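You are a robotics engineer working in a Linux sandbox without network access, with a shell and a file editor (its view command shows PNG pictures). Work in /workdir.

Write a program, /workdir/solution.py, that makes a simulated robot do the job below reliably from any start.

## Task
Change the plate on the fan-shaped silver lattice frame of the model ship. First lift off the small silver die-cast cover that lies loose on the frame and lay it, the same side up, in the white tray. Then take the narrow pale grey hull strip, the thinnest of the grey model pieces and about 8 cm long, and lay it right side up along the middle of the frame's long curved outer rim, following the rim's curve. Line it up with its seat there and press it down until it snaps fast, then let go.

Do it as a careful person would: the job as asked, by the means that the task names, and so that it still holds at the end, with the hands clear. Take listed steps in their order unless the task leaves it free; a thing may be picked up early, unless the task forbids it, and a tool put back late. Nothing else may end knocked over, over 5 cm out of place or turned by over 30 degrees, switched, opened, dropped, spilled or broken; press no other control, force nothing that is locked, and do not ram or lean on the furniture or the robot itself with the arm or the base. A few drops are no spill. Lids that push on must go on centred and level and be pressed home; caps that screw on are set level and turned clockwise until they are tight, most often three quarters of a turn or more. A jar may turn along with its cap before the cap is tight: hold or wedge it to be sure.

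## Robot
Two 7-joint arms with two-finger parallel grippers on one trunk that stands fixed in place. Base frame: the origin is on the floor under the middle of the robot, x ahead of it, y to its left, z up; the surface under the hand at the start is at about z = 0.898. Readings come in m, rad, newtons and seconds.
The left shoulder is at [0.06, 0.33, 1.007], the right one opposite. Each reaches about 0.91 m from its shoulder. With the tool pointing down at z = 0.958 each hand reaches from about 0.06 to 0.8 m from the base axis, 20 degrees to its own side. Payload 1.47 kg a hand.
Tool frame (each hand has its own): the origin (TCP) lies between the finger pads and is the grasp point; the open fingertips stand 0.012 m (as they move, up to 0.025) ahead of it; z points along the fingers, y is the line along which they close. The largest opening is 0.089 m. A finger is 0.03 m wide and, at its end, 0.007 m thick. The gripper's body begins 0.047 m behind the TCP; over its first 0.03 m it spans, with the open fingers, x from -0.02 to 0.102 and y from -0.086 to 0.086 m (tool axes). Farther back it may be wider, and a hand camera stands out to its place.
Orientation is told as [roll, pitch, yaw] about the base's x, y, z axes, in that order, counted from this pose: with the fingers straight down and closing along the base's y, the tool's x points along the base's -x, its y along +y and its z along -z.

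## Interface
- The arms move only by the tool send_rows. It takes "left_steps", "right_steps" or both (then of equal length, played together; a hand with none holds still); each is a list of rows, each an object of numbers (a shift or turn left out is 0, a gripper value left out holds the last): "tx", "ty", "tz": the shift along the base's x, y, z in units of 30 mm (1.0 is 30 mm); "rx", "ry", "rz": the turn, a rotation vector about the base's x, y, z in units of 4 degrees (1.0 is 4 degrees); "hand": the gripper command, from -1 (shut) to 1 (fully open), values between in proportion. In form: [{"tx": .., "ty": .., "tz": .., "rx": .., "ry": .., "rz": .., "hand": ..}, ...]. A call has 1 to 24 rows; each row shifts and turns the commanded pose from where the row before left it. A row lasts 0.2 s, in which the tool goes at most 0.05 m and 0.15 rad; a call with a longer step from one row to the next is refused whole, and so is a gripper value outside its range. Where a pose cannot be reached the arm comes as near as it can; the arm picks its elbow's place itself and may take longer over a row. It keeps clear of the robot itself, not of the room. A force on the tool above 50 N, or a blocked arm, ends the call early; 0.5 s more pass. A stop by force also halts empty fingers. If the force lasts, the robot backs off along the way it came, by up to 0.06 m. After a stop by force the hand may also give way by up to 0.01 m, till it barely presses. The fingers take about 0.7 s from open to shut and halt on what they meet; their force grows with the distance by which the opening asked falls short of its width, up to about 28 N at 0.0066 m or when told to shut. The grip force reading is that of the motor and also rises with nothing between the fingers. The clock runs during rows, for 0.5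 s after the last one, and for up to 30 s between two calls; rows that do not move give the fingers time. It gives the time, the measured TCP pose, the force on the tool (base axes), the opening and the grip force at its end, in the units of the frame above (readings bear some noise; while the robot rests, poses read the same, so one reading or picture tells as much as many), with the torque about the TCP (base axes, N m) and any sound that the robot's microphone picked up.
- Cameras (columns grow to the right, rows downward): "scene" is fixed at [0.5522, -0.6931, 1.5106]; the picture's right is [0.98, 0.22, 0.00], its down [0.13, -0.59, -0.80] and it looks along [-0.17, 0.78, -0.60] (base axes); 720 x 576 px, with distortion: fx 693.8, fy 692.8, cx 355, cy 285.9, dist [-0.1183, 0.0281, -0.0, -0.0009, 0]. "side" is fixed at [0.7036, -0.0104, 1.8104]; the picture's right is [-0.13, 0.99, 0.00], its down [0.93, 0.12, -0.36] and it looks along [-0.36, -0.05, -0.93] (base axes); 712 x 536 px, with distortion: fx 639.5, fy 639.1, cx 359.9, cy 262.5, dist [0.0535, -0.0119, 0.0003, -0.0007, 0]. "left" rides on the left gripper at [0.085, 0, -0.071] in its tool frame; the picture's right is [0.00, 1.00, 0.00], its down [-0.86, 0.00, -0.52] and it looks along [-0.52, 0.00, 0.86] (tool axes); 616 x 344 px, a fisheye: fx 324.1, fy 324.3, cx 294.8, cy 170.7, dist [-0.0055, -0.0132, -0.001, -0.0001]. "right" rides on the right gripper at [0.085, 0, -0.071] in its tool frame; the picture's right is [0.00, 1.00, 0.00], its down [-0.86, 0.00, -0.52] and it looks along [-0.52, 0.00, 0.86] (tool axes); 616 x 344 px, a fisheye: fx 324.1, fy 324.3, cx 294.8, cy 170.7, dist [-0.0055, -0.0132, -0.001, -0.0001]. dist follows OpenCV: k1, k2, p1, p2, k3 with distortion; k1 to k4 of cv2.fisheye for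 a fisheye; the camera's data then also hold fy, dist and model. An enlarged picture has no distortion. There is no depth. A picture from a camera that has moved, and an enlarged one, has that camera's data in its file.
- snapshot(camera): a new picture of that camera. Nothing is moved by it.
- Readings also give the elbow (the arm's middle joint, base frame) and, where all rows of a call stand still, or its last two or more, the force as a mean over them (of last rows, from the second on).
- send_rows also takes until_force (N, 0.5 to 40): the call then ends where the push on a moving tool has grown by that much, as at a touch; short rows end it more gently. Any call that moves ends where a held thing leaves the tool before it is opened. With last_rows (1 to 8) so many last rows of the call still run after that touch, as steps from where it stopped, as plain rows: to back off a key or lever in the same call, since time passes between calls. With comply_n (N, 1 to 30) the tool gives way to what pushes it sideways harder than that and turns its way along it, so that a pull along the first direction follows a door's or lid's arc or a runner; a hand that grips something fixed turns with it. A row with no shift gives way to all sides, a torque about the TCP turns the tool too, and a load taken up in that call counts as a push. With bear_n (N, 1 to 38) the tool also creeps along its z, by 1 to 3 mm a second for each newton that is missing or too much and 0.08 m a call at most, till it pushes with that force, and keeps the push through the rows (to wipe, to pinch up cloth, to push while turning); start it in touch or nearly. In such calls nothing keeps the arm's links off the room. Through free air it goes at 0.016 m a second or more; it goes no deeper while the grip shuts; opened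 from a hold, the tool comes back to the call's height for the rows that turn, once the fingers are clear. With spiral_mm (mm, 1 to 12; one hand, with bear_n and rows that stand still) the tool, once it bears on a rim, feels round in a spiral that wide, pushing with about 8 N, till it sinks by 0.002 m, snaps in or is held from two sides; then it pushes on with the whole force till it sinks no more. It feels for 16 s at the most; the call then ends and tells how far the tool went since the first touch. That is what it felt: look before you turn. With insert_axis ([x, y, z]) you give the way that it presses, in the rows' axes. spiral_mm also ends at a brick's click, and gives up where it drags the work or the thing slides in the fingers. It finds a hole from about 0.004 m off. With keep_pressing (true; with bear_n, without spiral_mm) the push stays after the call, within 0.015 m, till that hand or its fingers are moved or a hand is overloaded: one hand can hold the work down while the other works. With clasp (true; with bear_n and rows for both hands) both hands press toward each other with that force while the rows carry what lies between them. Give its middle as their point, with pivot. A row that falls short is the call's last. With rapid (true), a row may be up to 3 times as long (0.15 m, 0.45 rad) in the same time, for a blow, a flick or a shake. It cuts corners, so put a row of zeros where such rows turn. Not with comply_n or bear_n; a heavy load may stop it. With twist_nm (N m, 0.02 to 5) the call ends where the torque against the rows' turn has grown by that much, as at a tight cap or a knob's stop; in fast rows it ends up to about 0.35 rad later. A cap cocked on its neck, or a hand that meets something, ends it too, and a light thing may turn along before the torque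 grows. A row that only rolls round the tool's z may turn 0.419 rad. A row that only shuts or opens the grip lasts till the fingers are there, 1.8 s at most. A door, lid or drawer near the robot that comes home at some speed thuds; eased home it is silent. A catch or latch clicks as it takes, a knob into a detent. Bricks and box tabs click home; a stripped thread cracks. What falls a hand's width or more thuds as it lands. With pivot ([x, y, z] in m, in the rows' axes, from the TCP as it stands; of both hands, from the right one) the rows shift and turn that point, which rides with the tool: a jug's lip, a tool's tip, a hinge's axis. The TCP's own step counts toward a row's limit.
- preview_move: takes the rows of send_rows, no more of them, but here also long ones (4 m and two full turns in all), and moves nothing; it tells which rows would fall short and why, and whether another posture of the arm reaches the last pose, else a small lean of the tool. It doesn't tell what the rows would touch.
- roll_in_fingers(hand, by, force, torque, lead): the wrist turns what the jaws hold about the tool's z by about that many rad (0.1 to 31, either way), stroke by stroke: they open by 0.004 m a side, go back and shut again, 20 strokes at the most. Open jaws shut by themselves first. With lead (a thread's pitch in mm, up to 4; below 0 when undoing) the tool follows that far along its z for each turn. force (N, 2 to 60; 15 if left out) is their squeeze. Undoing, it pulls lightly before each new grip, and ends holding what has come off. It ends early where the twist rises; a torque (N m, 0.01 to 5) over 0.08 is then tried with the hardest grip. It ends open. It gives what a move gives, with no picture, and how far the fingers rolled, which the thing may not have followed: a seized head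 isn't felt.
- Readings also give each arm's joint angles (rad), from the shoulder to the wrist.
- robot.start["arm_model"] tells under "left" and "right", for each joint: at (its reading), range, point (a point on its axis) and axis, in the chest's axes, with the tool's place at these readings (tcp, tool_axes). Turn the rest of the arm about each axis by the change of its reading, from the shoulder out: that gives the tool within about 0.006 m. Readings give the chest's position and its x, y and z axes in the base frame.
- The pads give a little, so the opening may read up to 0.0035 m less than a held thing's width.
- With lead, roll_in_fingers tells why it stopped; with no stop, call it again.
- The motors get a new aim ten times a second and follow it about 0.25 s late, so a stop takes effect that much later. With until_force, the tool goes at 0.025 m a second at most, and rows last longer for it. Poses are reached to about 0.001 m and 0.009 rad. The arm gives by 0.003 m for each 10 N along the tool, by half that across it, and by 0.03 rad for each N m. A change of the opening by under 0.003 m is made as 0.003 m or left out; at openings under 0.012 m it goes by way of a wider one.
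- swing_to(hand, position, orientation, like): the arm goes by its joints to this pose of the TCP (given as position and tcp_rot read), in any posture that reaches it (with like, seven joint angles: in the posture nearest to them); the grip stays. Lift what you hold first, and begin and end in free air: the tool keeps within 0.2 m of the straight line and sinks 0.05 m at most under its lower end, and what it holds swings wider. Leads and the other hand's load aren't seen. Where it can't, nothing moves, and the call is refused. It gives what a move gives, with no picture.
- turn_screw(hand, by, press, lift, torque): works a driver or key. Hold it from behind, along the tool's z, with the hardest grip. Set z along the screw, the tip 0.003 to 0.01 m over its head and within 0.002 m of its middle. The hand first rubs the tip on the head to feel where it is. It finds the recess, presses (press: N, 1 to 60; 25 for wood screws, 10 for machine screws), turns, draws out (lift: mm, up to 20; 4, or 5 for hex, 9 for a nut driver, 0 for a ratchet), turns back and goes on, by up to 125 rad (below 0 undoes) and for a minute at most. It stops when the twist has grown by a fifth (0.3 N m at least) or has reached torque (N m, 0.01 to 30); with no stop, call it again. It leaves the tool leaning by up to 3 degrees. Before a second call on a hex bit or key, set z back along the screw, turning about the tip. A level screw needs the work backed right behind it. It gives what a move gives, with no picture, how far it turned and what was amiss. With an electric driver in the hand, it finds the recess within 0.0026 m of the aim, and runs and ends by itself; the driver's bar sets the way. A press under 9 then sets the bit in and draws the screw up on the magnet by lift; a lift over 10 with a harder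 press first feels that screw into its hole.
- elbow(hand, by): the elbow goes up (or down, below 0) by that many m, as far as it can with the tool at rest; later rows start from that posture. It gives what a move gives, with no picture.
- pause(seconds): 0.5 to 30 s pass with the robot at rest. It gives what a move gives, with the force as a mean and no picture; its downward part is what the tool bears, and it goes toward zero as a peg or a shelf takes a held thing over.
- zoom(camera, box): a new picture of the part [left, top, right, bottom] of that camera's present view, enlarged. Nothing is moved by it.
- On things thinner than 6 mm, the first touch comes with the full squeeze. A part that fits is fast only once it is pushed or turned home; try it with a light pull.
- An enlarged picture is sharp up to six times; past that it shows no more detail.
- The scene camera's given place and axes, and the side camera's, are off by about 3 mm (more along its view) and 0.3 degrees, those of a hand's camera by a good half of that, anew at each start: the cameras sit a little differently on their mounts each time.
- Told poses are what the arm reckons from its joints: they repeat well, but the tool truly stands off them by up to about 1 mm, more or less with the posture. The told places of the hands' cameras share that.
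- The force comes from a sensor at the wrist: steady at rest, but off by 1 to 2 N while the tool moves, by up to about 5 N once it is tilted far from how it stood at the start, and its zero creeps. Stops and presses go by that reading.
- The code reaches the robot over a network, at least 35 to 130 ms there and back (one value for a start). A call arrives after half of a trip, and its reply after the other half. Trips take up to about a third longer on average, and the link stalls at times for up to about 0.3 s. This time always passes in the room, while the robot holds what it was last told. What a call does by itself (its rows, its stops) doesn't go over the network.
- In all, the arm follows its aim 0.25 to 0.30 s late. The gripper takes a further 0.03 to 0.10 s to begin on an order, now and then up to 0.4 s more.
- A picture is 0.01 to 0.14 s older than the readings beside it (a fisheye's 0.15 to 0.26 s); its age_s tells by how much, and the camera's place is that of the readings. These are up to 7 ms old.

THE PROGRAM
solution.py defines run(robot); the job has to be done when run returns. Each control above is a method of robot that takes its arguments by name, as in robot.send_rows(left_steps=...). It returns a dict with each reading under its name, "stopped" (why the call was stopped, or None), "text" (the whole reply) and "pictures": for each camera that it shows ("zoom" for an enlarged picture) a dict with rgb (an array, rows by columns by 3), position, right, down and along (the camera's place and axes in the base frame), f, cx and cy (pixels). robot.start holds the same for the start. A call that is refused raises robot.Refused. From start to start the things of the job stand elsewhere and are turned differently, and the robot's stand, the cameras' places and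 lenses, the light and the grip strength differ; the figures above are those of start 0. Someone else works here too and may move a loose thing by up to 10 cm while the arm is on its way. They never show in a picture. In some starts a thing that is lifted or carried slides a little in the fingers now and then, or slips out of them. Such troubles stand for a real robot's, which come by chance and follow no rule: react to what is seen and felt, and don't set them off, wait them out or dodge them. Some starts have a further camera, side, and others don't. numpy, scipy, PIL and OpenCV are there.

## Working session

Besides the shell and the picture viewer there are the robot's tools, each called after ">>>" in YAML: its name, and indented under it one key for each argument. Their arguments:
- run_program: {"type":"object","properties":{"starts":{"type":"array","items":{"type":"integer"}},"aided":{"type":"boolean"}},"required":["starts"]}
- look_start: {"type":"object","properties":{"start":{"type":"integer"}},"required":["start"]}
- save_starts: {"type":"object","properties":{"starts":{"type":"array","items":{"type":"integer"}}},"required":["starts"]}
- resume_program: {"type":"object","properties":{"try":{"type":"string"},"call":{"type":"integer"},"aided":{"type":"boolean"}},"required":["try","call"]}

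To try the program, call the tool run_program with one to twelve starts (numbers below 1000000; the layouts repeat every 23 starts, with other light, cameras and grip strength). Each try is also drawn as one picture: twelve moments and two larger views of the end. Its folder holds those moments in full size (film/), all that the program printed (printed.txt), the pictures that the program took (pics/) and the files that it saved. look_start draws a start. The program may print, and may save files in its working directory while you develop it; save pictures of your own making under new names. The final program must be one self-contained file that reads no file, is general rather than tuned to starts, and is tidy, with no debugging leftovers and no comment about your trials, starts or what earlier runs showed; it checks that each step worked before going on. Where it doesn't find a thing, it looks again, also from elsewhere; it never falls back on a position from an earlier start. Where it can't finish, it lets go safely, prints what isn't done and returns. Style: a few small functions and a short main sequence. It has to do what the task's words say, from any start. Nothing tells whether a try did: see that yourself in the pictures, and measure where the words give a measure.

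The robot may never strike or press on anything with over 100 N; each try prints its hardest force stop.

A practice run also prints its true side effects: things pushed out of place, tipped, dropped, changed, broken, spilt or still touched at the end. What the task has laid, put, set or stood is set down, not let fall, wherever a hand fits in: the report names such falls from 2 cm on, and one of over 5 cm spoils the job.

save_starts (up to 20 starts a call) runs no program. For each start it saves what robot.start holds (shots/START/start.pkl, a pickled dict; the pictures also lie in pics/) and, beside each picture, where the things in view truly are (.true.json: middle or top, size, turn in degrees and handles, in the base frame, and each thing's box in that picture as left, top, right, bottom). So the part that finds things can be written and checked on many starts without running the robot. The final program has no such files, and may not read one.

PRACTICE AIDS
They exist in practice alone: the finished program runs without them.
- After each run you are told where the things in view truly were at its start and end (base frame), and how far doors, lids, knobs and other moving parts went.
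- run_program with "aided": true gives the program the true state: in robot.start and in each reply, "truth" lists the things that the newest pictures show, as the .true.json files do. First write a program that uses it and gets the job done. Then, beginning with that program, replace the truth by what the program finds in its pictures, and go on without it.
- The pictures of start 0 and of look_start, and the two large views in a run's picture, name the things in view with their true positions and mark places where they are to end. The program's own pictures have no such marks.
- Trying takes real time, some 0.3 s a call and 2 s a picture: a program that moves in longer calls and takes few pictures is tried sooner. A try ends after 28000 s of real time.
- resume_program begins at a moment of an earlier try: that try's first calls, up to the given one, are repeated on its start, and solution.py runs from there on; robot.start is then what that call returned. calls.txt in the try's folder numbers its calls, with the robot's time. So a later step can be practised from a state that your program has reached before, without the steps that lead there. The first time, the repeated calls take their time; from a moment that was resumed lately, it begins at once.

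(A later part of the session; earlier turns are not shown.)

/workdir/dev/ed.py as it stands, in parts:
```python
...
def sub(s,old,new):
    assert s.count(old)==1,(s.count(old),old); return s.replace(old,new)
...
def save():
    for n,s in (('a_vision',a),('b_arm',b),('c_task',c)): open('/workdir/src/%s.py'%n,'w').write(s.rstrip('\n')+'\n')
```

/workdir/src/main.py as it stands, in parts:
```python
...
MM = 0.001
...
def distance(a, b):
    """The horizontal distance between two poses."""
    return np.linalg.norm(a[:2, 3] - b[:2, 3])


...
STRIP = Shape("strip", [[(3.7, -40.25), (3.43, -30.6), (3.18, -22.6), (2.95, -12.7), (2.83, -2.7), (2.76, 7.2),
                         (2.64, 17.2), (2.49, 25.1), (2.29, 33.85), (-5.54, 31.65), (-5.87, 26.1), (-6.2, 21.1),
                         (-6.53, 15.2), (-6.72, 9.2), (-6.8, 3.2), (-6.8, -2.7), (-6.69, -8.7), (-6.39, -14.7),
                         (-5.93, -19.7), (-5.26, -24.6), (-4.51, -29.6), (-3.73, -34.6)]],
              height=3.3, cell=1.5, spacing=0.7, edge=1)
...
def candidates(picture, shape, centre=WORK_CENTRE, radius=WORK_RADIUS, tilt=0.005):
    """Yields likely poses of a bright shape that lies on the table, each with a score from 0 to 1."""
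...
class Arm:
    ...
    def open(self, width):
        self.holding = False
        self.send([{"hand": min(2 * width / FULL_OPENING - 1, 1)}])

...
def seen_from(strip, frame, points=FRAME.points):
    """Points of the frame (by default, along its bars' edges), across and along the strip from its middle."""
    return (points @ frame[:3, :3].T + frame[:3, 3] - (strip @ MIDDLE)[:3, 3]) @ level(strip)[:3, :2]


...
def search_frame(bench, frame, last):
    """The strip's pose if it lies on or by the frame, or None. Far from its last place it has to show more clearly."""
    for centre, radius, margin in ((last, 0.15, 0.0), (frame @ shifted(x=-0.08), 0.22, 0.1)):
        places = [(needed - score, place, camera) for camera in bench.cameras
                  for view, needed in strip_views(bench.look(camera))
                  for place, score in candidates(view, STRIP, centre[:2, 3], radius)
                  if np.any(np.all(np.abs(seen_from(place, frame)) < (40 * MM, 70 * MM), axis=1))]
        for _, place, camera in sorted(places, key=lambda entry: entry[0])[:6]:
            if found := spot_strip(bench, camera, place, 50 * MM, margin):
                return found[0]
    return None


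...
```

```bash
cd /workdir && cat > /tmp/e.py <<'E'
exec(open('dev/ed.py').read())
c=sub(c,'''    """The strip's pose if it lies on or by the frame, or None. Far from its last place it has to show more clearly."""
''','''    """The strip's pose if it lies by the frame or its last place, or None. Far from that it has to show more clearly."""
    def likely(place):
        by_frame = np.all(np.abs(seen_from(place, frame)) < (40 * MM, 70 * MM), axis=1).any()
        return by_frame or distance(place, last) < 40 * MM

''')
c=sub(c,'''                  for place, score in candidates(view, STRIP, centre[:2, 3], radius)
                  if np.any(np.all(np.abs(seen_from(place, frame)) < (40 * MM, 70 * MM), axis=1))]
''','''                  for place, score in candidates(view, STRIP, centre[:2, 3], radius) if likely(place)]
''')
c=sub(c,'''"""The strip's pose if it lies by the frame or its last place, or None. Far from that it has to show more clearly."""''','''"""The strip's pose if it lies by the frame or its last place, or None. Farther off it must show more clearly."""''')
save()
E
python3 /tmp/e.py; ./build.sh; awk 'length>120' src/main.py; awk '/^225 /{f=1} /^295 /{f=0} f' runs/095_start79/log.txt | grep -v "UPT\|snapshot\|find frame\|fit frame" | cut -c1-140 | awk '!/findZ|find /' | head -90
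```

```text
979 solution.py
225 390.2 L send<open n=1  p=[463.1, 19.5, 932.0] rot=[0.1, 0.2, 87.6] F=[-1.2, 0.1, 0.8] op=6.5 g=1  
      TRUE metal ship frame ([0.432, -0.049, 0.903], -92.0, 0)
      TRUE narrow hull strip ([0.465, 0.033, 0.908], -93.0, 90)
226 391.9 L send<follow n=5  p=[463.0, 19.1, 950.0] rot=[0.0, 0.3, 87.6] F=[-0.3, 0.1, 0.0] op=6.5 g=0  
      TRUE narrow hull strip ([0.466, 0.033, 0.908], -93.0, 87)
227 392.9 L send<open n=1  p=[463.0, 19.2, 950.0] rot=[0.1, 0.2, 87.6] F=[-0.2, 0.2, 0.1] op=15.1 g=0  
228 394.3 L send<follow n=4  p=[462.9, 19.3, 965.9] rot=[0.0, 0.3, 87.6] F=[-0.4, 0.1, 0.1] op=15.1 g=0  
229 395.1 L send<follow n=1  p=[463.1, 18.9, 982.1] rot=[0.1, 0.2, 87.6] F=[-0.3, 0.1, -0.2] op=15.1 g=0  
230 396.5 L send<open n=1  p=[463.2, 18.7, 982.6] rot=[0.1, 0.2, 87.6] F=[-0.5, 0.1, 0.0] op=88.8 g=0  
231 397.6 L send<follow n=1  p=[462.9, 19.1, 1018.5] rot=[0.2, 0.0, 87.6] F=[-0.5, -0.2, -0.1] op=88.8 g=0  
      findg strip (499.4 -53.6 900.8 | 0.00 0.03 -92.98) 0.62 0.61
      findg strip (580.6 -42.3 899.7 | 0.01 -0.00 179.19) 0.42 0.37
      findg strip (465.5 41.0 901.0 | -0.01 -0.01 -178.57) 0.68 0.44
235 zoom {'camera': 'right', 'box': [545, 164, 608, 195]}
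236 zoom {'camera': 'scene', 'box': [211, 338, 305, 385]}
237 zoom {'camera': 'scene', 'box': [263, 304, 353, 349]}
238 zoom {'camera': 'right', 'box': [549, 116, 616, 150]}
239 zoom {'camera': 'scene', 'box': [193, 311, 283, 356]}
240 zoom {'camera': 'right', 'box': [508, 171, 578, 206]}
      findg strip (499.4 -53.6 900.8 | 0.00 0.03 -92.98) 0.62 0.61
      findg strip (579.1 -45.0 902.1 | -0.00 0.00 179.16) 0.42 0.38
      findg strip (465.4 41.2 901.1 | -0.01 -0.01 -178.56) 0.67 0.59
241 zoom {'camera': 'right', 'box': [545, 164, 608, 195]}
242 zoom {'camera': 'scene', 'box': [211, 338, 305, 385]}
243 zoom {'camera': 'scene', 'box': [263, 304, 353, 349]}
244 zoom {'camera': 'right', 'box': [465, 133, 548, 175]}
245 zoom {'camera': 'scene', 'box': [263, 303, 353, 348]}
246 zoom {'camera': 'right', 'box': [548, 180, 608, 210]}
247 410.9 L send<open n=1  p=[463.2, 19.3, 1018.0] rot=[0.3, 0.0, 87.6] F=[-0.1, -0.1, 0.3] op=24.0 g=0  
248 413.9 L send<follow n=11  p=[400.6, 199.7, 947.6] rot=[-0.3, -0.1, 90.1] F=[-0.2, 0.2, 0.3] op=24.0 g=0  
249 419.3 L send<touch_down n=24 {'until_force': 2.5} p=[400.7, 199.4, 923.5] rot=[-0.3, -0.2, 90.0] F=[-0.3, 0.1, 0.5] op=24.0 g=0  
250 420.7 L send<touch_down n=11 {'until_force': 2.5} p=[400.7, 199.5, 923.0] rot=[-0.2, -0.2, 90.0] F=[-0.2, 0.7, 0.5] op=24.0 g=0 STOP the
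251 421.7 L send<open n=1  p=[400.6, 199.4, 923.0] rot=[-0.2, -0.2, 90.0] F=[-0.3, 0.2, 0.0] op=32.9 g=0  
252 423.1 L send<follow n=4  p=[400.8, 199.8, 937.7] rot=[-0.3, -0.1, 90.0] F=[-0.3, 0.1, 0.1] op=32.9 g=0  
253 424.1 L send<follow n=2  p=[400.3, 199.8, 983.3] rot=[-0.3, -0.1, 90.0] F=[-0.2, 0.5, 0.4] op=32.9 g=0  
257 426.5 L send<open n=1  p=[400.3, 199.9, 983.3] rot=[-0.2, -0.2, 90.0] F=[-0.3, 0.4, 0.4] op=0.0 g=22  
258 431.9 L send<follow n=24  p=[479.3, 31.3, 954.7] rot=[0.2, 0.1, 88.0] F=[-0.3, 0.6, 0.0] op=0.0 g=23  
259 433.0 L send<follow n=2  p=[486.3, 17.2, 952.5] rot=[0.2, 0.1, 87.6] F=[-0.2, 0.4, 0.4] op=0.0 g=23  
260 434.2 L send<follow n=3  p=[484.9, 18.8, 935.5] rot=[0.1, 0.1, 87.6] F=[-0.3, 0.2, 0.2] op=0.0 g=23  
261 435.6 L send<follow n=4  p=[457.7, 18.2, 936.6] rot=[-0.3, -0.2, 87.6] F=[0.1, -0.6, 0.7] op=0.0 g=23  
      TRUE narrow hull strip ([0.475, 0.032, 0.91], -118.0, 23)
262 437.4 L send<follow n=6  p=[456.7, 20.3, 982.4] rot=[0.0, 0.2, 87.6] F=[-0.2, 0.4, 0.5] op=0.0 g=23  
      TRUE narrow hull strip ([0.475, 0.032, 0.905], -119.0, 16)
      findg strip (485.6 27.9 902.1 | -0.01 0.01 -29.74) 0.67 0.59
      findg strip (479.3 33.7 905.8 | -0.01 0.02 -30.12) 0.62 0.40
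      findg strip (476.5 35.3 901.3 | -0.01 0.00 -29.22) 0.59 0.51
266 zoom {'camera': 'scene', 'box': [262, 362, 360, 411]}
267 442.1 L send<open n=1  p=[456.9, 20.1, 982.0] rot=[0.1, 0.2, 87.6] F=[-0.3, 0.2, 0.3] op=24.0 g=0  
268 443.6 L send<follow n=4  p=[489.5, 34.0, 956.4] rot=[0.1, 0.1, 61.0] F=[-0.4, 0.0, 0.4] op=24.0 g=0  
270 zoom {'camera': 'left', 'box': [166, 121, 426, 251]}
271 445.2 L send<open n=1  p=[489.4, 34.1, 956.1] rot=[0.1, 0.0, 61.1] F=[-0.4, 0.2, 0.1] op=18.7 g=0  
272 446.6 L send<follow n=4  p=[463.8, 9.2, 942.9] rot=[0.1, 0.0, 60.7] F=[-0.3, 0.2, 0.6] op=18.7 g=0  
273 449.9 L send<touch_down n=24 {'until_force': 2.5} p=[464.1, 9.4, 932.1] rot=[0.1, 0.0, 60.7] F=[-0.5, 0.3, 1.1] op=18.7 g=0 STOP the for
274 451.2 L send<touch_down n=19 {'until_force': 2.5} p=[464.2, 9.3, 932.1] rot=[0.1, 0.0, 60.7] F=[-0.2, 0.2, 0.6] op=18.7 g=0 STOP the for
      TRUE narrow hull strip ([0.474, 0.032, 0.905], -119.0, 16)
275 452.1 L send<straddle n=1  p=[464.3, 9.2, 932.1] rot=[0.0, 0.0, 60.7] F=[-0.4, 0.5, 2.9] op=18.7 g=0  
      TRUE narrow hull strip ([0.474, 0.032, 0.905], -120.0, 11)
276 454.4 L send<follow n=8  p=[476.8, 1.4, 931.8] rot=[0.1, -0.1, 60.6] F=[-2.2, 1.1, 3.0] op=19.2 g=2  
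      TRUE metal ship frame ([0.44, -0.053, 0.903], -93.0, 0)
      TRUE narrow hull strip ([0.484, 0.025, 0.905], -125.0, 10)
277 455.8 L send<open n=1  p=[476.6, 1.5, 931.7] rot=[0.1, 0.0, 60.7] F=[-0.5, 0.5, 0.5] op=28.3 g=0  
      TRUE narrow hull strip ([0.484, 0.025, 0.905], -125.0, 11)
278 457.2 L send<follow n=4  p=[476.9, 1.5, 946.9] rot=[0.0, 0.0, 60.7] F=[-0.4, 0.1, 0.1] op=28.3 g=0  
279 458.0 L send<follow n=1  p=[477.2, 1.6, 982.1] rot=[-0.1, -0.1, 60.7] F=[0.0, 0.2, 0.1] op=28.3 g=0  
280 459.2 L send<open n=1  p=[477.3, 1.3, 982.9] rot=[-0.2, -0.1, 60.7] F=[-0.6, 0.0, 0.1] op=88.8 g=0  
281 460.1 L send<follow n=1  p=[477.0, 2.0, 1016.9] rot=[-0.2, -0.1, 60.7] F=[-0.3, 0.2, -0.1] op=88.8 g=0  
      findg strip (499.9 28.2 902.2 | -0.03 0.01 -35.92) 0.85 0.62
      findg strip (487.4 24.1 903.3 | -0.01 0.01 -35.12) 0.72 0.48
      findg strip (478.6 23.0 901.6 | -0.00 -0.00 141.88) 0.60 0.45
285 zoom {'camera': 'scene', 'box': [254, 369, 352, 418]}
286 467.9 L send<open n=1  p=[477.1, 1.8, 1017.8] rot=[-0.2, -0.1, 60.7] F=[-0.2, -0.1, 0.3] op=23.6 g=0  
287 468.9 L send<follow n=2  p=[498.6, 26.1, 956.5] rot=[0.2, 0.0, 55.9] F=[-0.4, 0.1, 0.7] op=23.6 g=0  
289 zoom {'camera': 'left', 'box': [165, 120, 425, 250]}
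290 470.7 L send<open n=1  p=[498.4, 26.2, 955.6] rot=[0.2, -0.1, 55.4] F=[-0.4, 0.1, 0.1] op=18.7 g=0  
291 471.9 L send<follow n=3  p=[477.7, 15.2, 942.9] rot=[0.2, -0.1, 55.4] F=[-0.1, 0.1, 0.5] op=18.7 g=0  
292 475.4 L send<touch_down n=24 {'until_force': 2.5} p=[478.2, 15.2, 932.0] rot=[0.2, -0.1, 55.4] F=[-0.3, 0.1, 0.6] op=18.7 g=0 STOP the f
      TRUE narrow hull strip ([0.484, 0.024, 0.905], -125.0, 11)
293 476.7 L send<touch_down n=19 {'until_force': 2.5} p=[478.4, 15.0, 932.0] rot=[0.2, -0.1, 55.4] F=[-0.5, 0.2, 1.6] op=18.7 g=0 STOP the f
294 477.5 L send<straddle n=1  p=[478.0, 15.3, 931.9] rot=[0.1, -0.1, 55.4] F=[0.4, -0.8, 2.2] op=18.7 g=0  
```

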